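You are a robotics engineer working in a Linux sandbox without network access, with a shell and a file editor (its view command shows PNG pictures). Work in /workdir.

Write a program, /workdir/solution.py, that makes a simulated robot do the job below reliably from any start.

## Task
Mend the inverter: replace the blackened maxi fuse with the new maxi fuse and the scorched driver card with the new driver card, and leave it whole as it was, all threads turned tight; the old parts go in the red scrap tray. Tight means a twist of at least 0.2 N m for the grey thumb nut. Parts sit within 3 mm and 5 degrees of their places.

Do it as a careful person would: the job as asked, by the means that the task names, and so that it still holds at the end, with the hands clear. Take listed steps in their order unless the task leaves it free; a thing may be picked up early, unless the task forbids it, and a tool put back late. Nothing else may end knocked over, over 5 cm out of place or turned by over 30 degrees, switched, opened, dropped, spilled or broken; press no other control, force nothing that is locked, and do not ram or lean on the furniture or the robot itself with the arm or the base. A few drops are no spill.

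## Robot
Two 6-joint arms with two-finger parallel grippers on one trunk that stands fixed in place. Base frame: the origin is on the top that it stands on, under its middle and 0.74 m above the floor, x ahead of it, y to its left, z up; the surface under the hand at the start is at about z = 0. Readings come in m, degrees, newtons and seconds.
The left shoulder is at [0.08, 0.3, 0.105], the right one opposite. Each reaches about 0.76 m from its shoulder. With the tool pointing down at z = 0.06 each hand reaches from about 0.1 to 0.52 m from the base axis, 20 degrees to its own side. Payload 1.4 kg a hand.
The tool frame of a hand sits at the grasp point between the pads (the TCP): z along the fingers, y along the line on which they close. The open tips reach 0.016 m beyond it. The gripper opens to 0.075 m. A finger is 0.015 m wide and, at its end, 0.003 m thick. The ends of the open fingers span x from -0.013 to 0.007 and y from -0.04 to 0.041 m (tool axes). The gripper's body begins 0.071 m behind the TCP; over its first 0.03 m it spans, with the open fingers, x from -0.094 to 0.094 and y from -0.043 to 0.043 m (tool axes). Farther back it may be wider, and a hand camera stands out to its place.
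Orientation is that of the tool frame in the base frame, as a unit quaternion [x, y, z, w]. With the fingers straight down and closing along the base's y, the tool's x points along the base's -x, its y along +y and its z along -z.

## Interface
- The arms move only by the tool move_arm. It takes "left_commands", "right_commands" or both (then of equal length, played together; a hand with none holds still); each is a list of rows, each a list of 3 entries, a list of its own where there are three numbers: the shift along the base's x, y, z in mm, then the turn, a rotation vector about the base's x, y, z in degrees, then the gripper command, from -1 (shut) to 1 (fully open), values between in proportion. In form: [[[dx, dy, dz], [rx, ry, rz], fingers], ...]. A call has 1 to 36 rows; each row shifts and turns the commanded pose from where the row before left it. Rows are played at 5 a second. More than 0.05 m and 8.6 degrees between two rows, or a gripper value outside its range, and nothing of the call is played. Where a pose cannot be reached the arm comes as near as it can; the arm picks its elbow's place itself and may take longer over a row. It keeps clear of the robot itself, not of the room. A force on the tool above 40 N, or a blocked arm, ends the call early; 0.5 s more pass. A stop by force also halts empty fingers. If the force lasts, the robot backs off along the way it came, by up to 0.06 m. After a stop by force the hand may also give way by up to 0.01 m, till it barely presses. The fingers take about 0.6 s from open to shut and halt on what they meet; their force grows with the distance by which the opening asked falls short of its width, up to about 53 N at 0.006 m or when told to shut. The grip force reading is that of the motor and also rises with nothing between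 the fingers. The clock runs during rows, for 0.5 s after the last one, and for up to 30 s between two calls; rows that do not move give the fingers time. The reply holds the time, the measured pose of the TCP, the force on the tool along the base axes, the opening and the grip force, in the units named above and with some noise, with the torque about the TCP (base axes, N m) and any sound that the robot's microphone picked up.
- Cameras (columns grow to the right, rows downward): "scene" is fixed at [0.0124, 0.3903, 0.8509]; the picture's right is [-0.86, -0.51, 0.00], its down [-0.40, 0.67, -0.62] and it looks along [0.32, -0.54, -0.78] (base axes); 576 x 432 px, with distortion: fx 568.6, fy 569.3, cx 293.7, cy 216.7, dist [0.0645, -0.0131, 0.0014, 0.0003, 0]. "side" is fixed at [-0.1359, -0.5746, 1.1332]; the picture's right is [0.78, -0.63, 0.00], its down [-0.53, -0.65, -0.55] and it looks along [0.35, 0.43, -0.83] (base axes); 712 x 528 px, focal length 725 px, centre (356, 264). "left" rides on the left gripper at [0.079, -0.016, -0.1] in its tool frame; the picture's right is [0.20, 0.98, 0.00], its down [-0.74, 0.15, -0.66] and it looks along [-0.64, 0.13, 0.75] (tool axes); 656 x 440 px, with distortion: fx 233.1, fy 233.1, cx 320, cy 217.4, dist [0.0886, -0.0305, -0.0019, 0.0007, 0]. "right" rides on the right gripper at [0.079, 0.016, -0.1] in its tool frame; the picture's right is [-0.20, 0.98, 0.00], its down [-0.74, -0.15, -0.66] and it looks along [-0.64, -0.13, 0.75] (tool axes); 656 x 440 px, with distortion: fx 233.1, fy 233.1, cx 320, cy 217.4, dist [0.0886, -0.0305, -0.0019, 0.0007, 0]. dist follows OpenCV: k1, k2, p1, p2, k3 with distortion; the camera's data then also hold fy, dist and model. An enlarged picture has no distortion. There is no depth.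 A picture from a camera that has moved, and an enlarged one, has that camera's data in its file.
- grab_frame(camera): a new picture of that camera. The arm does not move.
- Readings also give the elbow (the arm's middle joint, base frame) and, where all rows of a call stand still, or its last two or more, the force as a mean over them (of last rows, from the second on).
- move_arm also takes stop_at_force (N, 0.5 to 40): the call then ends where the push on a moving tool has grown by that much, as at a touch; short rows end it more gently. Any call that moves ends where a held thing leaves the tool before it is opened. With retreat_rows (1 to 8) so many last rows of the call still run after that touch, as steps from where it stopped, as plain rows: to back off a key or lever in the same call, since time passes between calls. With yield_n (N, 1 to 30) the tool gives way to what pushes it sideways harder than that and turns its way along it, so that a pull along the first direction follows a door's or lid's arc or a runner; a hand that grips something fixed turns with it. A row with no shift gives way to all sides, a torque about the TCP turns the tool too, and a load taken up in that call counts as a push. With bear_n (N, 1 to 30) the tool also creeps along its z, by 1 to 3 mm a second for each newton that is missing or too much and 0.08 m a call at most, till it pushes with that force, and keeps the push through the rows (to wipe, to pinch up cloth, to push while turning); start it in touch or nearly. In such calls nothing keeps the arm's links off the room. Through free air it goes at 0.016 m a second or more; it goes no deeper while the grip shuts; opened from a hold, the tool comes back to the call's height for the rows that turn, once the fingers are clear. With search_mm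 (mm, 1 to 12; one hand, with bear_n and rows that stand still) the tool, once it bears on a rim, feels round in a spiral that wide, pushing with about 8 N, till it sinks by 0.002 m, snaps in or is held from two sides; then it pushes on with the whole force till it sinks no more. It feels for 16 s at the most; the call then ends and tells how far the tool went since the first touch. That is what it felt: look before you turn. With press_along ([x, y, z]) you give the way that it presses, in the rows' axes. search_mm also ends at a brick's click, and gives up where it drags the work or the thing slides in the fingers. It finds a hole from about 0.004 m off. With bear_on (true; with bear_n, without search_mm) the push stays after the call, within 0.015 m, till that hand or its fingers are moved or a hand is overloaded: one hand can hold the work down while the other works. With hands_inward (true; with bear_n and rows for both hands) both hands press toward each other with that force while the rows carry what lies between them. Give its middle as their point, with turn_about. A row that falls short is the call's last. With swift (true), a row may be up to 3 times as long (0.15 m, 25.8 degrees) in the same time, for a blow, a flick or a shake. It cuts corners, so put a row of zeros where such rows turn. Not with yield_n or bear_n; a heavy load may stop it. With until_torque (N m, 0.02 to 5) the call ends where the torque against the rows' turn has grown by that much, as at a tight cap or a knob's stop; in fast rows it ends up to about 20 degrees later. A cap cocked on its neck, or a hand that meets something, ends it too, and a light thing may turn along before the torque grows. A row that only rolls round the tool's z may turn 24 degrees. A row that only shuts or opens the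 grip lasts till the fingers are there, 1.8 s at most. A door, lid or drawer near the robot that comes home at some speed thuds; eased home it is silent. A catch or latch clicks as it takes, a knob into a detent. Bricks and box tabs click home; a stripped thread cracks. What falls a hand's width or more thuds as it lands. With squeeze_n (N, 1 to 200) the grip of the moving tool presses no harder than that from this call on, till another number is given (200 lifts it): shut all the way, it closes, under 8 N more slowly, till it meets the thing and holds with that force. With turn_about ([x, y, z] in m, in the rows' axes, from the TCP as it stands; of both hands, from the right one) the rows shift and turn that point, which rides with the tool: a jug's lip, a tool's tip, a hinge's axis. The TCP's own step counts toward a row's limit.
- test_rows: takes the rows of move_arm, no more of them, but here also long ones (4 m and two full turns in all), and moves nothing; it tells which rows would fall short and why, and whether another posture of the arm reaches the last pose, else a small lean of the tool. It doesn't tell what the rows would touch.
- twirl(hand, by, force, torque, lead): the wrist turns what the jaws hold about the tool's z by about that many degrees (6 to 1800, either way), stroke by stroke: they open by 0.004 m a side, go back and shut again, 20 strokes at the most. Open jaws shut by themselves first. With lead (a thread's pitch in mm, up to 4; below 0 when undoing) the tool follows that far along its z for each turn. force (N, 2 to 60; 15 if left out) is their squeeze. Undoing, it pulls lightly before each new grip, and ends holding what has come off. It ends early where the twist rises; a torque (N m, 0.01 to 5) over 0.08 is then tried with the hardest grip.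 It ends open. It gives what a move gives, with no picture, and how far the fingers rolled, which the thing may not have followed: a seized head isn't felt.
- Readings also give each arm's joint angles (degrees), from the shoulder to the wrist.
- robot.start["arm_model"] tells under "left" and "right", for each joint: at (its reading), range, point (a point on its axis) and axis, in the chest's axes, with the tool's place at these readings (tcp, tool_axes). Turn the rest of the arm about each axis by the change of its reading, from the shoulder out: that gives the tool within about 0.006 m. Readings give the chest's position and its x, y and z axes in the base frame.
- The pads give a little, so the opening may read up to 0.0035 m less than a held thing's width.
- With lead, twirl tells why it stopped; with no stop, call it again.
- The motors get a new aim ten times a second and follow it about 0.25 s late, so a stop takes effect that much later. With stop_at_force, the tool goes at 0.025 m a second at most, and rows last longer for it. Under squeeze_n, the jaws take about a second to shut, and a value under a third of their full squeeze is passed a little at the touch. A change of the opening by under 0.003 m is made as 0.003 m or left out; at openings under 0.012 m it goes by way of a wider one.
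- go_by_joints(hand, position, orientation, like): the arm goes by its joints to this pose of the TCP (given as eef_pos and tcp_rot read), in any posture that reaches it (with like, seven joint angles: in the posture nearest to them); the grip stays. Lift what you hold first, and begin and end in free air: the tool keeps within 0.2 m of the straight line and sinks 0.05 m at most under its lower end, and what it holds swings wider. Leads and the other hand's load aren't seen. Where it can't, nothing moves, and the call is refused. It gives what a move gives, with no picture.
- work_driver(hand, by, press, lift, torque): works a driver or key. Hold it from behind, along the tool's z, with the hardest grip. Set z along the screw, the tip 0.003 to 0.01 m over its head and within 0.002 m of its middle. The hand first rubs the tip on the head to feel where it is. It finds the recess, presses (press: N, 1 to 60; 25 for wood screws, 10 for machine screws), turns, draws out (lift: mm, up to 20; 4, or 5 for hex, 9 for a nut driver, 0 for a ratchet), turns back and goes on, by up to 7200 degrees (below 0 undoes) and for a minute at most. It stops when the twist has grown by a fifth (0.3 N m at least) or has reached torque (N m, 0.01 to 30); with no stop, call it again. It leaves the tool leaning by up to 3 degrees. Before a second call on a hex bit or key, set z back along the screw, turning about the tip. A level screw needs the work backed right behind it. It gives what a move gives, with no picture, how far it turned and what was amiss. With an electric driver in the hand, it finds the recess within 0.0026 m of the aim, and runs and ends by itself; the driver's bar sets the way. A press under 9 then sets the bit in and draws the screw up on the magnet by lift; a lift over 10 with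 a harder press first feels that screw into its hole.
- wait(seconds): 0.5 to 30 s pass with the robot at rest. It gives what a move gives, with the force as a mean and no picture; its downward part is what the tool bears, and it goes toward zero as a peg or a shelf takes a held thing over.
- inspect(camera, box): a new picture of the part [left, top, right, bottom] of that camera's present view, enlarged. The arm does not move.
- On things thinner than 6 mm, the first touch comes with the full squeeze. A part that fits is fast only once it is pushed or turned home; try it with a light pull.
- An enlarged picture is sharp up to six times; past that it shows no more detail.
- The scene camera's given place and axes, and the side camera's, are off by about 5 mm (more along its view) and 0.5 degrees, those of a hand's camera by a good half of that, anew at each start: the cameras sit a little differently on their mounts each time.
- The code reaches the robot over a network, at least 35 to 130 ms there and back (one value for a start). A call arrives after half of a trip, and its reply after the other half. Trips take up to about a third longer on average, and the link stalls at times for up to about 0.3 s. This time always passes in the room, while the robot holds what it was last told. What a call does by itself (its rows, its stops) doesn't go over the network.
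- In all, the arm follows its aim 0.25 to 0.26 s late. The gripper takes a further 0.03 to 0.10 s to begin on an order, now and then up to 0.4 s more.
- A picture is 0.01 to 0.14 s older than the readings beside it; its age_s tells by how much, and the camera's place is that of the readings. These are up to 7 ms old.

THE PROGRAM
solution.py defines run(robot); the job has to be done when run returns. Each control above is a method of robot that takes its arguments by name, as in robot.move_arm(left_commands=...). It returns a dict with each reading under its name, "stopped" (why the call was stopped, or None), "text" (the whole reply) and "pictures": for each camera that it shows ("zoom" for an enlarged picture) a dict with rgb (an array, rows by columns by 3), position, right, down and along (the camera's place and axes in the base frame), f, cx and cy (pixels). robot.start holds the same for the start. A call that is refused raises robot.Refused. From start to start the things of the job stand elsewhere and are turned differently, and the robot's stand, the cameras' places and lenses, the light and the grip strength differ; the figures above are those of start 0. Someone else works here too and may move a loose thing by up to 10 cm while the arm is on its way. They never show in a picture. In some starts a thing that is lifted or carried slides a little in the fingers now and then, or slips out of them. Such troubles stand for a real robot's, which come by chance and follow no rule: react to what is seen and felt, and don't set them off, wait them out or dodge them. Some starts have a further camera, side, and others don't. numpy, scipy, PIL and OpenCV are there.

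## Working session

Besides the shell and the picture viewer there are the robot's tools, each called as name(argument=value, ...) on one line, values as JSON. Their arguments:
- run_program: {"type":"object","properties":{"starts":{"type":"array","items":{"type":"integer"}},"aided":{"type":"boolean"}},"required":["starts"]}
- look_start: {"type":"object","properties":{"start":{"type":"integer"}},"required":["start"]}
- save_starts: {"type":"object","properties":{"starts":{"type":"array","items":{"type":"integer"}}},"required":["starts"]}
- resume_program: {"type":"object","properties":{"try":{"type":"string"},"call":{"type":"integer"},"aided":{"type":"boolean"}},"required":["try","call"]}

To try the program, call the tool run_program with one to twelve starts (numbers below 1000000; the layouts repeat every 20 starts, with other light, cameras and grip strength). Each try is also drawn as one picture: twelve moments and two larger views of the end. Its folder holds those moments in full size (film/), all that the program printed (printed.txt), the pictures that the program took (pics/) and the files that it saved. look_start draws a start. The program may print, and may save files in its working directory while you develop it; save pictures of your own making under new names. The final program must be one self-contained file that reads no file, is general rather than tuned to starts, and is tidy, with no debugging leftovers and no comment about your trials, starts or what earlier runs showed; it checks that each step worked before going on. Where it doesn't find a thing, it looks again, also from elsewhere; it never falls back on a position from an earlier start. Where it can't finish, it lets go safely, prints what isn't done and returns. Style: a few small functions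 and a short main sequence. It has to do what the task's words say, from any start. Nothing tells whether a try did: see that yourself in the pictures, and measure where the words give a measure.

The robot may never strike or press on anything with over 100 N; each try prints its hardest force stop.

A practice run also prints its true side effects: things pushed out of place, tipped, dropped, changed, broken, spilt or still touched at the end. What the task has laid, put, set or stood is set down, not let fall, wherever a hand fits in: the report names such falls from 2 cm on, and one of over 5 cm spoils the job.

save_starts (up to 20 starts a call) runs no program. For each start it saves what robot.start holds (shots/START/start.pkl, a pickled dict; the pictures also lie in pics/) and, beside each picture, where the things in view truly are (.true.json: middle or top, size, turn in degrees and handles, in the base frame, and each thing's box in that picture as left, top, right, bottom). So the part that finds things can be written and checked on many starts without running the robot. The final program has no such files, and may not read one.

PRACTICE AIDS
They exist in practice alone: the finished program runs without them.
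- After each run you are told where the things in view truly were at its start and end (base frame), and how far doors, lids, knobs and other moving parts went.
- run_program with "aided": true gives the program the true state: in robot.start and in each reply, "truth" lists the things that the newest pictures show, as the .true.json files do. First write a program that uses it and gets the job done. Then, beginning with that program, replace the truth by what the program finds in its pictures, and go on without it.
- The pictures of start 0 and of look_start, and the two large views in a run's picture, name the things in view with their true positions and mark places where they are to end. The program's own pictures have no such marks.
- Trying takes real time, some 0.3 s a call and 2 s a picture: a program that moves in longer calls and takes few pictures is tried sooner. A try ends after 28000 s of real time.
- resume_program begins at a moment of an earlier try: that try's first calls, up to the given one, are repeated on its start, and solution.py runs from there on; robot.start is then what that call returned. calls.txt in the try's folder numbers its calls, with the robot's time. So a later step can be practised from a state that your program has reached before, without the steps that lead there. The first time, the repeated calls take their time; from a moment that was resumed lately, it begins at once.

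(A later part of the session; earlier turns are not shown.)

```bash
cd /workdir && cat dev/core.py
```

```text
import contextlib
import functools
import itertools

import cv2
import numpy as np
from scipy.optimize import least_squares
from scipy.spatial import ConvexHull
from scipy.spatial.transform import Rotation

# ---------------------------------------------------------------- geometry (mm, degrees)

X, Y, Z = np.eye(3)


def turn(vector):
    return cv2.Rodrigues(np.radians(np.array(vector, float)))[0]


def angles(rotation):
    return np.degrees(Rotation.from_matrix(rotation).as_rotvec())


def pose(place=(0, 0, 0), rotation=np.eye(3)):
    result = np.eye(4)
    result[:3, :3], result[:3, 3] = rotation, place
    return result


def twist(six):
    return pose(six[:3], turn(six[3:]))


def untwist(frame):
    return np.r_[frame[:3, 3], angles(frame[:3, :3])]


def inv(frame):
    return pose(-frame[:3, :3].T @ frame[:3, 3], frame[:3, :3].T)


def apply(frame, points):
    return np.asarray(points, float) @ frame[:3, :3].T + frame[:3, 3]


def shifted(frame, by):
    return pose(frame[:3, 3] + by, frame[:3, :3])


def tool(place, yaw=0, pitch=0):
    """Fingers down with the camera behind them, leaned forward by pitch, then headed along yaw."""
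    return pose(place, turn(Z * yaw) @ turn(Y * (180 - pitch)))


def heading(vector):
    return np.degrees(np.arctan2(vector[1], vector[0]))


def wrap(angle, period=360):
    return (angle + period / 2) % period - period / 2


norm = np.linalg.norm

# ---------------------------------------------------------------- the arm's kinematics

LOW = np.array([-148, -88, 2, -88, 2, -118.])
HIGH = np.array([173, 118, 175, 88, 178, 118.])
UPPER_ARM, FOREARM, WRIST, TOOL = 264., np.array([245., 0, 60]), 74., np.array([44, 0, 166.4])
DEAD_BAND = np.outer([-1, 1], [.38, .8, .65, .52, .6, .6])
PLAY = np.array([.17, .04, .03, .06, .1, .14])
STIFFNESS = np.radians([80, 80, 80, 10, 10, 10])
SAFE = 138
APEX = np.array([7., 0, 13])


def forward(side, q):
    """Tool pose in the frame of the arm's foot; side is 1 for the right arm and -1 for the left."""
    rotation = turn(Z * side * q[0])
    place = rotation @ (20 * X)
    for pitch, link in ((q[1], UPPER_ARM * Z), (q[2] - 90, FOREARM), (q[3], WRIST * X)):
        rotation = rotation @ turn(Y * pitch)
        place = place + rotation @ link
    rotation = rotation @ turn(Z * side * (90 - q[4])) @ turn(X * side * q[5]) @ turn(Y * 90)
    return pose(place + rotation @ TOOL, rotation)


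def inverse(side, frame):
    """Joint angles for a tool pose; beyond the arm's length the elbow is put outside its range."""
    wrist = apply(frame, -TOOL)
    yaw = heading(wrist)
    local = turn(-Z * yaw) @ frame[:3, :3]
    pitch = np.degrees(np.arctan2(-local[2, 2], local[0, 2]))
    bend = np.degrees(np.arcsin(np.clip(local[1, 2], -1, 1)))
    joint = np.array([norm(wrist[:2]) - 20, 0, wrist[2]]) - turn(Y * pitch) @ (WRIST * X)
    cosine = (UPPER_ARM ** 2 + joint @ joint - FOREARM @ FOREARM) / (2 * UPPER_ARM * norm(joint))
    shoulder = np.degrees(np.arctan2(joint[0], joint[2]) - np.arccos(np.clip(cosine, -1, 1)))
    fore = joint - turn(Y * shoulder) @ (UPPER_ARM * Z)
    slope = np.degrees(np.arctan2(FOREARM[2], FOREARM[0]) - np.arctan2(fore[2], fore[0]))
    rest = (turn(Y * pitch) @ turn(Z * bend)).T @ local
    elbow = slope - shoulder + 90 - 1000 * max(0, abs(cosine) - 1)
    return np.array([side * yaw, shoulder, elbow, wrap(pitch - slope), 90 - side * bend, side * heading(rest[1:, 1])])


def margin(q):
    return min((q - LOW).min(), (HIGH - q).min())

# ---------------------------------------------------------------- pictures


class Picture:
    def __init__(self, data):
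        self.rgb = data['rgb'].astype(np.float32)
        self.size = np.array(self.rgb.shape[1::-1])
        self.focal = np.array([data['f'], data.get('fy', data['f'])])
        self.centre = np.array([data['cx'], data['cy']])
        self.dist = np.array(data.get('dist', np.zeros(5)), float)
        axes = Rotation.from_matrix(np.array([data['right'], data['down'], data['along']]).T)
        self.frame = pose(1000 * np.array(data['position']), axes.as_matrix())

    def pixels(self, local):
        depth = np.maximum(local[..., 2], 1e-3)
        x, y = np.clip(local[..., 0] / depth, -3, 3), np.clip(local[..., 1] / depth, -3, 3)
        k1, k2, p1, p2 = self.dist[:4]
        r = np.minimum(x * x + y * y, 3)
        k = 1 + k1 * r + k2 * r * r
        return np.stack([x * k + 2 * p1 * x * y + p2 * (r + 2 * x * x),
                         y * k + 2 * p2 * x * y + p1 * (r + 2 * y * y)], -1) * self.focal + self.centre

    def project(self, points):
        return self.pixels(apply(inv(self.frame), points))

    def inside(self, pixels, border=3):
        return ((pixels > border) & (pixels < self.size - 1 - border)).all(-1)

    def rays(self, pixels):
        flat = (np.reshape(pixels, (-1, 1, 2)).astype(float) - self.centre) / self.focal
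        flat = cv2.undistortPoints(flat, np.eye(3), self.dist)[:, 0]
        return np.c_[flat, np.ones(len(flat))]

    def on_level(self, pixels, height):
        rays = self.rays(pixels) @ self.frame[:3, :3].T
        return self.frame[:3, 3] + rays * ((height - self.frame[2, 3]) / rays[:, 2])[:, None]


def sample(image, pixels):
    pixels = pixels.astype(np.float32)
    return cv2.remap(image, pixels[..., 0], pixels[..., 1], cv2.INTER_LINEAR)


def blur(image, sigma):
    return cv2.GaussianBlur(image, (0, 0), sigma)

# ---------------------------------------------------------------- fitting wire models to pictures


def line(start, end, step=2., trim=0.):
    """Points along a line, each with the line's direction."""
    start, end = np.array(start, float), np.array(end, float)
    length = norm(end - start)
    count = max(1, int((length - 2 * trim) / step))
    along = trim + (np.arange(count) + .5) * (length - 2 * trim) / count
    return np.c_[start + along[:, None] * (end - start) / length, np.tile((end - start) / length, (count, 1))]


def rectangle(x0, x1, y0, y1, z, step=2., trim=0.):
    corners = [(x0, y0, z), (x1, y0, z), (x1, y1, z), (x0, y1, z)]
    return np.vstack([line(corners[k - 1], corners[k], step, trim) for k in range(4)])


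def circle(centre, radius, count=24):
    angle = np.arange(count) * 2 * np.pi / count
    return np.c_[centre + radius * np.c_[np.cos(angle), np.sin(angle), 0 * angle],
                 -np.sin(angle), np.cos(angle), 0 * angle]


def outline(picture, view, wires):
    """Where the wires fall in the picture, their normals there, and which are in view."""
    local = apply(view, wires[:, :3])
    pixels = picture.pixels(local)
    along = picture.pixels(local + .3 * wires[:, 3:6] @ view[:3, :3].T) - pixels
    along /= norm(along, axis=1, keepdims=True) + 1e-9
    seen = picture.inside(pixels) & (local[:, 2] > 20) & (norm(local[:, :2], axis=1) < 1.7 * local[:, 2])
    return pixels, along[:, ::-1] * [-1, 1], seen


def peaks(profile, offsets, least):
    """Offset of each row's best peak, nearer ones preferred, and whether it is strong enough."""
    rows = np.arange(len(profile))
    best = np.argmax(profile * (1 - .4 * abs(offsets) / offsets[-1]), 1)
    inner = np.clip(best, 2, len(offsets) - 3)
    before, peak, after = profile[rows, inner - 2], profile[rows, inner], profile[rows, inner + 2]
    fine = np.clip((before - after) / np.minimum(before - 2 * peak + after, -1e-6), -2, 2)
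    return offsets[inner] + fine * (offsets[1] - offsets[0]), (best == inner) & (peak > least) & (before * after > 0)


def fit(picture, start, spread, match, reaches, noise=.5, change=np.zeros(6)):
    """Refine a model's pose in the camera frame. spread is the covariance of a twist in the model's axes.

    match(view, reach) gives model points, the pixels that they were found at, and the normals there.
    Returns the twist, its covariance and the number of points that agree.
    """
    prior = np.linalg.inv(spread)
    for reach in reaches:
        points, found, normals = match(start @ twist(change), reach)
        scale = max(reach / 5, noise)
        for _ in range(4):
            view = start @ twist(change)
            local = apply(view, points)
            pixels = picture.pixels(local)
            miss = ((pixels - found) * normals).sum(1)
            pull = ((picture.pixels(local + .01 * view[:3, :3].T[:, None]) - pixels) * normals).sum(2).T / .01
            slopes = np.c_[pull @ turn(change[3:]).T, np.radians(np.cross(points, pull))]
            weights = 1 / (scale * (1 + (miss / scale) ** 2)) ** 2
            information = slopes.T @ (slopes * weights[:, None]) + prior
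            change = change - np.linalg.solve(information, slopes.T @ (weights * miss) + prior @ change)
    return change, np.linalg.inv(information), int((abs(miss) < 1.5 * scale).sum())


BOARD_LINES = np.vstack(
    [rectangle(*sides, 8, 4, 6) for sides in ((-110, 210, -380, 380), (-80, 56, 142, 348), (86, 190, 167, 323),
                                             (-20, 84, -287, -143), (-79, -45, -273, -137))]
    + [circle((118, y, 8), 15) for y in (-84, -28, 28, 84)])


def painted_lines(picture):
    """How much each pixel looks like a light line on the blue board."""
    smooth = blur(picture.rgb, .6)
    width = 2 * int(picture.focal[0] / 75) + 1
    ground = cv2.morphologyEx(smooth, cv2.MORPH_OPEN, np.ones((width, width), np.uint8))
    red, green, blue = ground.transpose(2, 0, 1) + 1
    board = (red < .93 * green) & (red > .5 * green) & (blue > .98 * green) & (blue < 1.35 * green) & (green > 45)
    return (smooth[..., 0] - red + 1) / (green + 20) * cv2.dilate(board.astype(np.uint8), None)


def match_board(picture, lines, origin):
    wires = BOARD_LINES.copy()
    wires[:, :3], wires[:, 3:] = apply(origin, wires[:, :3]), wires[:, 3:] @ origin[:3, :3].T
    border = (abs(BOARD_LINES[:, 0] - 50) == 160) | (abs(BOARD_LINES[:, 1]) == 380)

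    def match(view, reach):
        pixels, normals, seen = outline(picture, view, wires)
        aside = picture.pixels(apply(view, wires[:, :3] + np.cross(wires[:, 3:], origin[:3, 2]))) - pixels
        if reach < 4:
            seen &= abs((aside * normals).sum(1)) > np.where(border, .75, .35)
        offsets = np.arange(-reach, reach + .1, .5)
        offset, strong = peaks(sample(lines, pixels[:, None] + normals[:, None] * offsets[:, None]), offsets, .07)
        return wires[seen & strong, :3], (pixels + normals * offset[:, None])[seen & strong], normals[seen & strong]
    return match


def likely_turns(picture, lines, span):
    """Turns of the camera that lay the board's lines best on those in the picture."""
    nearness = np.exp(-cv2.distanceTransform((lines < .12).astype(np.uint8), cv2.DIST_L2, 3) ** 2 / 18)
    view = inv(picture.frame)
    local = apply(view, BOARD_LINES[outline(picture, view, BOARD_LINES)[2], :3][::3])
    steps = np.arange(-span, span + .1)
    turns = Rotation.from_rotvec(np.stack(np.meshgrid(steps, steps, steps[::2]), -1).reshape(-1, 3), degrees=True)
    score = sample(nearness, picture.pixels(local @ turns.as_matrix())).sum(1)
    return [pose(rotation=turns[k].as_matrix()) for k in np.argsort(-score)[:6]]


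def plan_view(picture, image, xs, ys, height):
    """An image of a picture's size, laid flat on a level; its rows run along x and its columns along y."""
    return sample(image, picture.project(np.stack(np.broadcast_arrays(xs[:, None], ys, height), -1)))


def find_board(picture):
    """The board's level pose as a fixed camera has it, that camera's pose on the board, and the points that agree."""
    lines, xs, ys = painted_lines(picture), np.arange(-100, 900, 4), np.arange(-800, 900, 4)
    seen = blur(np.minimum(plan_view(picture, lines, xs, ys, 8), .2), 1)
    seen, found = seen - blur(seen, 4), []
    for yaw in range(-45, 46):
        cells = np.round(BOARD_LINES[:, :3] @ turn(Z * yaw).T / 4).astype(int)[:, :2]
        low = cells.min(0)
        pattern = np.zeros(cells.max(0) - low + 1, np.float32)
        pattern[tuple((cells - low).T)] = 1
        _, score, _, (column, row) = cv2.minMaxLoc(cv2.matchTemplate(seen, pattern, cv2.TM_CCORR))
        found.append((score, yaw, xs[row] - 4 * low[0], ys[column] - 4 * low[1]))
    _, yaw, x, y = max(found)
    board = pose((x, y, 0), turn(Z * yaw))
    change, _, count = fit(picture, inv(picture.frame) @ board, np.diag(np.square([10, 10, 6, .6, .6, 2])),
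                           match_board(picture, lines, np.eye(4)), (6, 4, 3, 2))
    board = board @ twist(change)
    return pose(board[:3, 3] * (X + Y), turn(Z * heading(board[:3, 0]))), inv(board) @ picture.frame, count


def tinted(picture, hues, least):
    """Mask of the pixels whose hue lies in a range and whose saturation is above least."""
    hue, saturation, value = cv2.cvtColor(blur(picture.rgb, .7), cv2.COLOR_RGB2HSV).transpose(2, 0, 1)
    return ((hue - hues[0]) % 360 < hues[1] - hues[0]) & (saturation > least) & (value > 30)


def patches(picture, mask, height):
    """The patches of a mask, each as the points of its rim on a level, the largest first."""
    rims = cv2.findContours(mask.astype(np.uint8), cv2.RETR_EXTERNAL, cv2.CHAIN_APPROX_NONE)[0]
    rims = [picture.on_level(rim, height)[:, :2].astype(np.float32) for rim in rims
            if len(rim) > 12 and (picture.rays(rim) @ picture.frame[2, :3]).max() < -.2]
    return sorted(rims, key=cv2.contourArea, reverse=True)

# ---------------------------------------------------------------- keeping clear


class Solid:
    """The convex hull of some points."""

    def __init__(self, points):
        self.points, self.hull = points, ConvexHull(points)
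        planes = np.unique(self.hull.equations.round(4), axis=0)
        self.normals, self.offsets = planes[:, :3].T, planes[:, 3]

    def distance(self, points):
        return (points @ self.normals + self.offsets).max(-1)

    def hides(self, points, eye):
        slopes = (eye - points) @ self.normals + 1e-9
        crossings = -(points @ self.normals + self.offsets + .05) / slopes
        return np.where(slopes < 0, crossings, 0).max(1) < np.where(slopes > 0, crossings, 1).min(1)

    def wires(self, step):
        """Points along the edges, each with the edge's direction and the normals of the faces beside it."""
        faces, normals, wires = self.hull.simplices, self.hull.equations[:, :3], []
        for one, others in enumerate(self.hull.neighbors):
            for other in others[(others > one) & (normals[others] @ normals[one] < .999)]:
                points = line(*self.points[np.intersect1d(faces[one], faces[other])], step)
                wires.append(np.c_[points, np.tile(np.r_[normals[one], normals[other]], (len(points), 1))])
        return np.vstack(wires)


def block(x, y, top, bottom, radius=0., bevel=0.):
    """Points on an upright block with half sides x and y, its corners rounded and its rims bevelled."""
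    return np.array([(a * (x - radius + (radius - inset) * np.cos(angle)), b * (y - radius + (radius - inset) * np.sin(angle)), z)
                     for z, inset in {(top, bevel), (top - bevel, 0), (bottom + bevel, 0), (bottom, bevel)}
< truncated lines 334-409 >
...[np.ones(18), np.full(6, np.exp(-norm(self.q - before) / 120))]
            self.errors = self.errors * keep
            self.band = DEAD_BAND + (self.band - DEAD_BAND) * keep[-1]
            self.doubt = self.doubt * np.outer(keep, keep) + np.diag((1 - keep ** 2) * self.SPREAD ** 2)
        self.bring_load()

    def bring_load(self):
        if self.load:
            self.load.frame = self.true() @ self.held

    def true(self, q=None, errors=None):
        q, errors = self.q if q is None else q, self.errors if errors is None else errors
        arm = forward(self.side, q - np.clip(self.slack + q - self.q, -PLAY, PLAY) + errors[:6])
        return self.placed @ twist(errors[6:12]) @ arm @ twist(errors[12:18] + errors[18:])

    def joints(self, frame):
        """Motor angles for a true pose, before the gears' play."""
        arm = inv(self.placed @ twist(self.errors[6:12])) @ frame @ inv(twist(self.errors[12:18] + self.errors[18:]))
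        return inverse(self.side, arm) - self.errors[:6]

    @property
    def base(self):
        return self.placed @ inv(self.foot)

    @property
    def place(self):
        return self.true()[:3, 3]

    # ---- moving

    def commands(self, path):
        """Commands that draw the joints along a path, each leading by the joint's play and dead band."""
        lead, slack, last, result = self.command - self.q, self.slack, self.q - self.slack, []
        for q in path:
            lead = np.clip(lead + 15 * (q - last), *self.band)
            slack = np.clip(slack + 3 * (q - last), -PLAY, PLAY)
            result.append(q + slack + lead)
            last = q
        return result

    def play(self, commands, rest=2, first=0, **options):
        """Send joint commands as rows of the tool's pose; returns why the arm stopped early, if it did."""
        still = [[0, 0, 0], [0, 0, 0], self.grip]
        rows, before, scale = [still] * first, forward(self.side, self.command), 3 if options.get('swift') else 1
        for self.command in np.clip(np.reshape(commands, (-1, 6)), LOW + .5, HIGH - .5):
            after = forward(self.side, self.command)
            shift, rotation = after[:3, 3] - before[:3, 3], angles(after[:3, :3] @ before[:3, :3].T)
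            parts = int(max(norm(shift) / 48, norm(rotation) / 8.4) / scale) + 1
            rows += [[(shift / parts).tolist(), (rotation / parts).tolist(), self.grip]] * parts
            before = after
        rows += [still] * rest
        for begin in range(0, len(rows), 36):
            self.read(self.robot.move_arm(**{self.name + '_commands': rows[begin:begin + 36]}, **options))
            stopped = self.reply['stopped'] or 'out of reach' in self.reply['text']
            if stopped:
                self.relax()
                return stopped

    def relax(self):
        """Make the arm's command the pose that it has."""
        self.command, reading = self.q, self.foot @ forward(self.side, self.q)
        try:
            self.read(self.robot.go_by_joints(hand=self.name, position=(reading[:3, 3] / 1000).tolist(),
                                              orientation=Rotation.from_matrix(reading[:3, :3]).as_quat().tolist()))
        except self.robot.Refused:
            pass

    def levers(self, q):
        """How far the tool goes for a degree of each joint."""
        links = [self.true(q + unit)[:3, 3] - self.true(q - unit)[:3, 3] for unit in np.eye(6)]
        return np.array(links) / 2 / (1 - PLAY)[:, None]

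    def strain(self, q, force):
        """How far the command has to lie beyond the joint angles q for the tool to push with a force."""
        return np.degrees(self.levers(q)) @ force / 1000 / STIFFNESS

    def follow(self, path, force=None, **options):
        """Follow a path of joint angles, bearing on something with a force if one is given."""
        strains = [0 if force is None else self.strain(q, force) for q in path]
        if self.play([command + strain for command, strain in zip(self.commands(path), strains)], **options):
            raise Failed(f'the {self.name} arm was stopped on its way')

    def push(self, force, path=(), **options):
        """Follow a path, and then press with a force."""
        links = path[-1] if len(path) else self.q - self.slack
        strain = self.strain(links, force)
        *commands, last = self.commands([*path, links + np.clip(strain, -.1, .1)])
        return self.play(commands + [last + strain], **options)

    def let_up(self):
        """Stop pressing."""
        self.play(self.q + self.band.mean(0), rest=1)

    def bearing(self, place):
        return heading(place - self.placed[:3, 3])

    def eased(self, frame):
        """A tool pose leaned outward as little as the wrist's range asks for."""
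        across = turn(Z * self.bearing(frame[:3, 3])) @ Y
        for _ in range(12):
            q = self.joints(frame)
            excess = 8 if q[2] < LOW[2] else min(q[3] - HIGH[3] + 3.5, 16) / 2
            if excess < .1:
                break
            frame = pose(frame[:3, 3], turn(-across * excess) @ frame[:3, :3])
        return frame

    def room(self, frame):
        return margin(self.joints(frame))

    def shape(self, frame, width):
        """Points on the hand and on the wrist's motor, which stands out from it."""
        wrist = apply(frame, -TOOL)
        across = turn(Z * self.bearing(wrist)) @ Y
        out = np.cross(frame[:3, 2], across) / norm(np.cross(frame[:3, 2], across))
        motor = np.array([(x, y, z) for x in (-25, 10, 45) for y in (-35, 0, 35) for z in (60, 100)])
        return np.vstack([apply(frame, np.vstack(hand_shape(width))), wrist + motor @ [np.cross(out, across), across, out]])

    def solids(self, frame, width):
        return [Solid(apply(frame, points)) for points in hand_shape(width)]

    def fingers(self, frame, width=None):
        return [apply(frame, finger(width or self.width, side, (16, 8, -8, -30, -45))) for side in (-1, 1)]

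    def clearance(self, frame, width, obstacles):
        """The gap between the hand at a pose and the obstacles or the robot itself, which keeps its distance unasked."""
        q, points = self.joints(frame), self.shape(frame, width)
        shoulder = pose(rotation=turn(Z * self.side * q[0])) @ pose(20 * X, turn(Y * q[1]))
        arm = Rod(np.array([-105 * Z, 10 * Z]), 45), Rod(apply(shoulder, [0 * Z, UPPER_ARM * Z]), 57)
        trunk = [Rod(apply(self.base, [-40 * Z, 25 * Z]), 60), Rod(apply(self.base, [0 * Z, 75 * Z]), 46),
                 Rod(apply(self.base, [(0, 0, 90), (-170, 0, 600)]), 28)]
        own = apply(forward(self.side, q), np.vstack(hand_shape(75)))
        return min(*(link.distance(own).min() for link in arm), *(obstacle.distance(points).min() for obstacle in trunk + obstacles))

    def choose(self, options, obstacles, enough=8.):
        """Of options (cost, opening, poses, ...), the one in reach with the most clearance for its cost."""
        best, chosen = -np.inf, None
        for option in sorted(options, key=lambda option: option[0]):
            cost, width, frames = option[:3]
            if enough - cost > best and min(map(self.room, frames)) > 3:
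                gap = min(self.clearance(frame, width, obstacles) for frame in frames)
                if gap > 0 and min(gap, enough) - cost > best:
                    best, chosen = min(gap, enough) - cost, option
        if chosen is None:
            raise NoRoom(f'the {self.name} hand has no room')
        self.gap = best + chosen[0]
        return chosen[1:]

    def swing(self, frame, step=7.):
        """Travel through free air, joint by joint but without sinking on the way."""
        frame, start, height = self.eased(frame), self.q - self.slack, self.place[2]
        goal = np.clip(self.joints(frame), LOW + 2, HIGH - 2)
        count = int(max(abs(goal - start)[:5].max(), abs(goal - start)[5] / 2, norm(frame[:3, 3] - self.place) / 5) / step) + 1
        path = []
        for part in np.arange(1, count + 1) / count:
            between = self.true(start + part * (goal - start))
            between[2, 3] = max(between[2, 3], height + part * (frame[2, 3] - height))
            path.append(self.joints(self.eased(between)))
        self.follow(path[:-1] + [goal], swift=True)

    def glide(self, frame, step=10., **options):
        """Move in a straight line, by about step mm a row."""
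        start = self.true()
        shift, rotation = frame[:3, 3] - start[:3, 3], angles(frame[:3, :3] @ start[:3, :3].T)
        count = int(max(norm(shift), 2 * norm(rotation)) / step) + 1
        frames = [pose(start[:3, 3] + part * shift, turn(part * rotation) @ start[:3, :3])
                  for part in np.arange(1, count + 1) / count]
        self.follow([self.joints(self.eased(frame)) for frame in frames], **options)

    def rise(self, height, step=15.):
        if self.place[2] < height - 5:
            self.glide(shifted(self.true(), Z * (height - self.place[2])), step, rest=0)

    def travel(self, frame, height=SAFE):
        """Go up, over and down to a pose."""
        self.rise(height)
        self.swing(shifted(frame, Z * max(0, height - frame[2, 3])))
        if frame[2, 3] < height:
            self.glide(frame, 15)

    def settle(self, frame, within=.6, square=.7):
        """Come to rest at a pose in free air, learning on the way how far each joint trails its command."""
        frame = self.eased(frame)
        for _ in range(7):
            before, links, miss = self.q, self.q - self.slack, frame[:3, 3] - self.place
            if norm(angles(frame[:3, :3] @ self.true()[:3, :3].T)) > square:
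                change = self.joints(frame) - links
            elif norm(miss) > within:
                levers = self.levers(self.q)[:3]
                change = np.r_[np.linalg.solve(levers.T, miss), 0, 0, 0]
                change[:3] *= abs(change[:3]) * norm(levers, axis=1) > .25
            else:
                return True
            self.follow([links + change])
            lag = self.command - self.q + .1 * np.sign(change) * (abs(self.q - before) < .02)
            self.band = np.clip(np.where([change < -.02, change > .02], lag, self.band), DEAD_BAND - 1.2, DEAD_BAND + 1.2)
        return False

    def opening(self, width):
        """Set the opening that the next rows ask for."""
        self.grip = float(np.clip(width / 37.5 - 1, -1, 1))

    def jaws(self, width):
        self.opening(width)
        self.play([], rest=1)

    # ---- seeing

    def picture(self, box=None):
        reply = self.robot.grab_frame(camera=self.name) if box is None else self.robot.inspect(camera=self.name, box=box)
        picture = Picture(next(iter(reply['pictures'].values())))
        picture.frame = self.true() @ self.mount
        return picture

    def zoom(self, point, radius):
        """An enlarged picture of what lies within radius of a point."""
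        self.lens.frame = self.true() @ self.mount
        half = np.clip(radius * self.lens.focal[0] / apply(inv(self.lens.frame), point)[2], 36, 215)
        half = half * self.lens.size / self.lens.size[1]
        middle = np.clip(self.lens.project(point), half, self.lens.size - half)
        return self.picture([int(value) for value in np.r_[middle - half, middle + half]])

    def learn(self, change, covariance, slopes):
        """Take in a tool twist that a picture gave."""
        spread = slopes @ self.doubt @ slopes.T
        gain = self.doubt @ slopes.T @ np.linalg.inv(spread)
        wanted = self.true() @ twist(change)
        for _ in range(3):
            self.errors = self.errors + gain @ untwist(inv(self.true()) @ wanted)
        self.doubt = self.doubt - gain @ (spread - covariance) @ gain.T
        self.bring_load()

    def slopes(self):
        back = inv(self.true())
        return np.stack([untwist(back @ self.true(errors=self.errors + .01 * unit)) for unit in np.eye(24)], 1) / .01

    def locate(self):
        """Find the hand's true pose from the board's lines; returns the picture."""
        picture, slopes = self.picture(), self.slopes()
        lines, spread = painted_lines(picture), slopes @ self.doubt @ slopes.T
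        starts = [np.eye(4)] + (likely_turns(picture, lines, 8) if spread[3:, 3:].trace() > 2 else [])
        fits = []
        for start in starts:
            frame = picture.frame @ start @ inv(self.mount)
            change, covariance, count = fit(picture, inv(self.mount), spread, match_board(picture, lines, inv(frame)),
                                            (8, 5, 3, 2))
            fits.append((count, frame @ inv(twist(change)), covariance))
        self.count, frame, covariance = max(fits, key=lambda entry: entry[0])
        self.surprise = untwist(inv(self.true()) @ frame)
        if self.count > 80:
            self.learn(self.surprise, covariance, slopes)
        picture.frame = self.true() @ self.mount
        return picture

    def fingertips(self):
        """Rays from the camera to the two fingertips."""
        picture = self.picture([232, 140, 408, 258])
        bright, found = blur(picture.rgb, .8).max(2), []
        for side in (-1, 1):
            x, y = picture.pixels(apply(inv(self.mount), [5, side * (self.width / 2 + 1), 16])).astype(int)
            left, top = max(x - 45, 0), max(y - 45, 0)
            patch = bright[top:y + 45, left:x + 45]
            dark = patch < .6 * np.percentile(patch, 4) + .4 * min(np.percentile(patch[:15], 20), 2.5 * np.percentile(patch, 4))
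            dark = cv2.morphologyEx(dark.astype(np.uint8), cv2.MORPH_OPEN, cv2.getStructuringElement(cv2.MORPH_ELLIPSE, (5, 5)))
            _, labels, stats, _ = cv2.connectedComponentsWithStats(dark)
            rows, columns = np.nonzero(labels == 1 + stats[1:, 4].argmax())
            widths = np.bincount(rows)
            share = np.clip(150 - np.cumsum(widths) + widths, 0, widths) / np.maximum(widths, 1)
            found.append([np.average(columns, weights=share[rows]) + left, np.average(rows, weights=share[rows]) + top])
        return picture.rays(np.array(found))[:, :2]

    def calibrate(self):
        """Find where the camera sits on the hand, from its view of the fingertips over the bare board."""
        views = []
        for width in (75, 50, 25):
            self.jaws(width)
            views.append((self.width, self.fingertips()))

        def mount(five):
            return pose(self.mount[:3, 3] + five[:3], turn([five[3], 0, five[4]]) @ self.mount[:3, :3])

        def misses(five):
            tips = np.array([apply(inv(mount(five)), APEX + np.outer([-1, 1], Y) * (width / 2 + 1.57)) for width, _ in views])
            return np.r_[140 * (tips[..., :2] / tips[..., 2:] - [rays for _, rays in views]).ravel(), .03 * five[3:]]

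        result = least_squares(misses, np.zeros(5))
        self.cal = np.r_[result.x, abs(result.fun).max()]
        if abs(result.fun).max() > .4:
            return False
        self.mount = mount(result.x)
        return True
```

```bash
cd /workdir && sed -n 330,412p dev/core.py; cat dev/things.py
```

```text
def block(x, y, top, bottom, radius=0., bevel=0.):
    """Points on an upright block with half sides x and y, its corners rounded and its rims bevelled."""
    return np.array([(a * (x - radius + (radius - inset) * np.cos(angle)), b * (y - radius + (radius - inset) * np.sin(angle)), z)
                     for z, inset in {(top, bevel), (top - bevel, 0), (bottom + bevel, 0), (bottom, bevel)}
                     for a in (-1, 1) for b in (-1, 1) for angle in np.linspace(0, np.pi / 2, 4 if radius else 1)])


def box(middle, half, top):
    return Solid(block(*half, top, -100) + (*middle[:2], 0))


class Rod:
    def __init__(self, ends, radius):
        self.start, self.axis, self.radius = ends[0], ends[1] - ends[0], radius

    def distance(self, points):
        along = np.clip((points - self.start) @ self.axis / (self.axis @ self.axis), 0, 1)
        return norm(points - self.start - along[:, None] * self.axis, axis=1) - self.radius


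def finger(width, side, levels):
    """Points on a finger at some levels along the tool's z."""
    points = []
    for z in levels:
        back, thick = np.interp(-z, [-16, 30, 45, 49], [4, 51, 74, 95]), np.interp(-z, [-16, 8, 55], [3, 6, 21])
        points += [(x, side * (width / 2 + y), z) for x in np.linspace(-back, 7, 2 + int(back / 12)) for y in (0, thick)]
    return np.array(points)


@functools.lru_cache
def hand_shape(width):
    """Points on each finger, the body, the camera, its stalk and the motor, in the tool's frame."""
    def grid(*axes):
        return np.array(list(itertools.product(*axes)), float)

    return [*(finger(width, side, np.r_[16:-50:-8.125, -63]) for side in (-1, 1)),
            grid((-94, -69, -44, -18, 7), (-43, -22, 0, 22, 43), (-66, -88)), grid((66, 98), (-30, 0, 30), (-126, -94)),
            grid(range(-10, 70, 12), (-5, 5), (-120, -112)), grid((-90, -44, -14), (-30, 0, 30), range(-112, -240, -28))]

# ---------------------------------------------------------------- a hand


class Failed(Exception):
    """A step that did not work."""


class NoRoom(Failed):
    """None of the poses for a step is free and in reach."""


class Hand:
    """One arm, moved by true poses in the inverter's frame.

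    The motors' readings are mapped to true poses by a Kalman filter that each picture of the board updates. Its
    state is the joints' offsets, a twist at the foot, a twist at the tool, and a local twist that fades with travel.
    """
    SPREAD = np.r_[[2.5] * 6, 10, 10, 5, 1, 1, 1.5, 3, 3, 4, .5, .5, .5, 1.2, 1.2, 1.2, .25, .25, .25]

    def __init__(self, robot, name):
        self.robot, self.name, self.side = robot, name, 1 if name == 'right' else -1
        self.foot = pose((60, -300 * self.side, 105))
        self.placed, self.other, self.load, self.held = self.foot, None, None, None
        self.errors, self.doubt = np.zeros(24), np.diag(self.SPREAD ** 2)
        self.band, self.slack, self.grip, self.q = DEAD_BAND, np.zeros(6), 1., None
        self.read(robot.start)
        self.command = self.q
        self.lens = Picture(robot.start['pictures'][name])
        self.mount = inv(self.foot @ forward(self.side, self.q)) @ self.lens.frame

    def read(self, reply):
        self.reply = reply
        reading = pose(1000 * np.array(reply[self.name + '_eef_pos']),
                       Rotation.from_quat(reply[self.name + '_tcp_rot']).as_matrix())
        before, self.q = self.q, inverse(self.side, inv(self.foot) @ reading)
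        self.width = 1000 * reply[self.name + '_width']
        self.force = np.array(reply[self.name + '_wrist_force'])
        self.squeeze = reply[self.name + '_finger_force']
        if before is not None:
            self.slack = np.clip(self.slack + self.q - before, -PLAY, PLAY)
            keep = np.r_[np.ones(18), np.full(6, np.exp(-norm(self.q - before) / 120))]
            self.errors = self.errors * keep
            self.band = DEAD_BAND + (self.band - DEAD_BAND) * keep[-1]
            self.doubt = self.doubt * np.outer(keep, keep) + np.diag((1 - keep ** 2) * self.SPREAD ** 2)

# ---------------------------------------------------------------- the things


class Thing:
    """A loose thing. Its frame is at the middle of its top, and has the inverter's axes where it belongs.

    body lists the blocks that have its colour, trim the other blocks, and marks the wires of what is drawn on it.
    It comes to rest with one of its tilts about y, and with its middle at height over the ground.
    """

    def __init__(self, name, colour, seat, height, tilts, step, body, trim=(), marks=()):
        self.name, self.colour, self.seat, self.height, self.tilts = name, colour, pose(seat), height, tilts
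        self.body, self.trim = [Solid(points) for points in body], [Solid(points) for points in trim]
        wires = [solid.wires(step) for solid in self.body + self.trim] + [np.c_[mark, 0 * mark] for mark in marks]
        self.wires = np.vstack(wires)
        self.coloured = np.arange(len(self.wires)) < sum(map(len, wires[:len(body)]))
        self.size, self.middle = np.ptp(self.wires[:, :3], axis=0), Z * np.vstack(body)[:, 2].min() / 2
        self.frame = self.seat

    @property
    def place(self):
        return apply(self.frame, self.middle)

    @property
    def seated(self):
        return norm(self.place - apply(self.seat, self.middle)) < 4

    def lowest(self, frame):
        return apply(frame, self.wires[:, :3])[:, 2].min()

    def distance(self, points):
        return np.min([solid.distance(apply(inv(self.frame), points)) for solid in self.body + self.trim], 0)

    def silhouette(self, picture, view, solids=None):
        shape = np.zeros(picture.rgb.shape[:2], np.float32)
        for solid in self.body if solids is None else solids:
            cv2.fillConvexPoly(shape, cv2.convexHull(np.int32(16 * picture.pixels(apply(view, solid.points)))), 1, shift=4)
        return shape

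    def visible(self, eye, screens):
        """Which wires show as edges from a point."""
        points, one, other = self.wires[:, :3], self.wires[:, 6:9], self.wires[:, 9:]
        facing = np.c_[((eye - points) * one).sum(1), ((eye - points) * other).sum(1)] >= 0
        shown = np.where((one * other).sum(1) < .75, facing.any(1), facing[:, 0] != facing[:, 1])
        for solid in (*self.body, *self.trim, *screens):
            shown[shown] = ~solid.hides(points[shown], eye)
        return shown

    def match(self, picture, frame, spread, starts, screens=()):
        """Fit the wires to a picture from several starting poses; returns the best pose and how well it agrees."""
        view, smooth = inv(picture.frame) @ frame, np.log(blur(picture.rgb, 1) + 30)
        colour = blur(self.colour(picture).astype(np.float32), 1)
        in_the_open = colour * (1 - cv2.dilate(self.silhouette(picture, view, screens), np.ones((15, 15))))

        def edges(view, reach):
            shown = self.visible(inv(view)[:3, 3], screens)
            pixels, normals, seen = outline(picture, view, self.wires[shown])
            offsets, edges.total = np.arange(-reach, reach + .1, .5), seen.sum()
            across = pixels[:, None] + normals[:, None] * offsets[:, None]
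            if reach > 10:
                inner = sample(self.silhouette(picture, view), pixels[:, None] + normals[:, None] * [[-2], [2]])
                side = (inner[:, 1] - inner[:, 0]).round() * self.coloured[shown]
                profile = np.gradient(sample(colour, across), axis=1) * side[:, None]
            else:
                profile = 2 * np.minimum(norm(np.gradient(sample(smooth, across), axis=1), axis=2), 1)
            offset, strong = peaks(profile, offsets, .06)
            return self.wires[shown][seen & strong, :3], (pixels + normals * offset[:, None])[seen & strong], normals[seen & strong]

        def attempt(start, reaches):
            change, _, count = fit(picture, view, np.diag(np.square(spread)), edges, reaches, 1, untwist(inv(frame) @ start))
            shape = self.silhouette(picture, view @ twist(change))
            stray = (in_the_open * (cv2.dilate(shape, np.ones((31, 31))) - cv2.dilate(shape, None))).sum() / (shape.sum() + 1)
            return frame @ twist(change), count / max(edges.total, 20) - 2 * stray - .003 * ((change / spread) ** 2).sum()

        return max((attempt(start, reaches) for start in starts for reaches in ((24, 12, 6, 4, 3), (8, 6, 4, 3))),
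                   key=lambda entry: entry[1])

    def track(self, picture, frame, spread, fingers=(), tries=10):
        """The pose at which the thing is seen near an expected one, and how well the picture agrees."""
        screens, starts = [Solid(apply(inv(frame), points)) for points in fingers], [frame]
        hidden = self.silhouette(picture, inv(picture.frame) @ frame, screens)
        colour = np.pad(((self.colour(picture) - np.float32(.3)) * (1 - hidden))[::2, ::2], 100)
        for change in np.random.default_rng(0).uniform(-1.5, 1.5, (tries, 6)) * spread:
            away = apply(frame, self.middle) - picture.frame[:3, 3]
            start = shifted(frame @ twist(change * [0, 0, 0, 1, 1, 1]), away * (frame[:3, :3] @ change[:3] @ away) / (away @ away))
            view = inv(picture.frame) @ start
            shape = blur(self.silhouette(picture, view), 3)[::2, ::2]
            shift = 2 * np.array(cv2.minMaxLoc(cv2.matchTemplate(colour, shape, cv2.TM_CCORR))[3]) - 200
            starts.append(shifted(start, picture.frame[:3, :2] @ (shift * apply(view, self.middle)[2] / picture.focal)))
        return self.match(picture, frame, np.array(spread), starts, screens)

    def laid(self, place, yaw, tilt):
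        return pose(place, turn(Z * yaw) @ turn(Y * tilt)) @ pose(-self.middle)

    def lying(self, picture, near):
        """The pose at which the thing rests under the patch of its colour near a place, and how well that agrees."""
        _, labels, stats, centres = cv2.connectedComponentsWithStats(self.colour(picture).astype(np.uint8))
        if len(stats) < 2:
            return self.frame, 0
        area = self.silhouette(picture, inv(picture.frame) @ self.laid(near, 0, self.tilts[0])).sum() + 1
        best = 1 + (abs(np.log(stats[1:, 4] / area)) + norm(centres[1:] - picture.project(near), axis=1) / area ** .5 / 3).argmin()
        patch, middle, found = labels == best, resting(picture, centres[best], self.height), []
        for tilt, first in itertools.product(self.tilts, (0, 180) if self.tilts[0] else (-90,)):
            frame = min((self.laid(middle, yaw, tilt) for yaw in range(first, first + 180, 6)),
                        key=lambda frame: abs(self.silhouette(picture, inv(picture.frame) @ frame) - patch).sum())
            found.append(self.track(picture, frame, [6, 8, 8, 8, 4, 4] if tilt else [15, 15, 6, 3, 3, 6], tries=3))
        frame, score = max(found, key=lambda entry: entry[1])
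        middle = apply(frame, self.middle)
        return shifted(frame, resting(picture, picture.project(middle), self.height) - middle), score


def ground(place):
    """Height of the board or the table under something that lies at a place."""
    return float(np.interp(max(abs(place[0] - 50) - 165, abs(place[1]) - 385), [0, 20], [8, 0]))


def resting(picture, pixel, height):
    """The point at a pixel that lies a height above the ground."""
    return picture.on_level(pixel, ground(picture.on_level(pixel, height + 4)[0]) + height)[0]


def hue(low, high, least):
    return lambda picture: tinted(picture, (low, high), least)


def grey(picture):
    mask = np.ptp(blur(picture.rgb, 1), axis=2) < .18 * blur(picture.rgb, 1).max(2)
    width = 2 * int(picture.focal[0] / 120) + 3
    return cv2.morphologyEx(mask.astype(np.uint8), cv2.MORPH_OPEN, np.ones((width, width), np.uint8))


def prism(radius, top, bottom):
    return np.vstack([circle((0, 0, z), radius, 20)[:, :3] for z in (top, bottom)])


def maxi_fuse(name, colour):
    return Thing(name, colour, (-23.5, 30, 54), 4.4, [-90], 1, [block(4.48, 14.6, 0, -2), block(4.17, 14.24, -1, -21.45)],
                 [block(.4, 4.13, -21, -33.85) + y * Y for y in (-8.34, 8.34)],
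                 [rectangle(-1.45, 1.45, y - 1.27, y + 1.27, .6, .6) for y in (-11.12, 11.12)])


def driver_card(name, colour):
    return Thing(name, colour, (-21.5, -24, 61), 4.2, [-80, 80], 1, [block(6, 25, 0, -9, 1.8, .9), block(.85, 25, -8, -32)],
                 [block(.8, half, -31, -39.8) + y * Y for y, half in ((-13, 5), (7, 11))])


def socket(seat, x, y, slots):
    return Thing('socket', lambda picture: ~tinted(picture, (95, 185), .3), seat, 8, [0], 1, [block(x, y, 0, 17 - seat[2])], [],
                 [rectangle(-half_x, half_x, middle - half_y, middle + half_y, 0, 1) for middle, half_x, half_y in slots])


STUDS = [(x, y) for y in (86, -86) for x in (-51, 51)]
PINS = [(0, -62), (0, 62)]
FUSE, OLD_FUSE = maxi_fuse('new fuse', hue(10, 40, .25)), maxi_fuse('old fuse', hue(-20, 35, .2))
CARD, OLD_CARD = driver_card('new card', hue(95, 165, .33)), driver_card('old card', hue(0, 70, .3))
COVER = Thing('cover', hue(205, 240, .58), (0, 0, 104), 37, [0], 3, [block(60, 95, -24, -74, 3)], [block(8, 43, 0, -10)],
              [circle((*stud, -24), 3.5, 12) for stud in STUDS])
GUARD = Thing('guard', hue(25, 70, .12), (0, 0, 75), 14, [0], 2, [block(44, 70, -9, -12, 6), block(7, 21, 0, -10, 3)], [],
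              [circle((*pin, -9), 2.8, 12) for pin in PINS])
NUTS = [Thing('nut', grey, (*stud, 97), 15.5, [0], 1, [prism(12.6, 0, -10)], [prism(6.5, -9, -17)]) for stud in STUDS]
TRAY = Thing('tray', hue(-15, 12, .5), (0, 0, -99), 12.5, [0], 3, [block(65, 45, 0, -25, 12)])
SOCKETS = {FUSE: socket((-23.5, 30, 32.7), 8.15, 18.5, [(y, .75, 4.4) for y in (-8.3, 8.3)]),
           CARD: socket((-21.5, -24, 29), 4.5, 24, [(-13, 1.1, 5.35), (7, 1.1, 11.3)])}
THINGS = [FUSE, CARD, OLD_FUSE, OLD_CARD, COVER, GUARD, TRAY, *NUTS]
```

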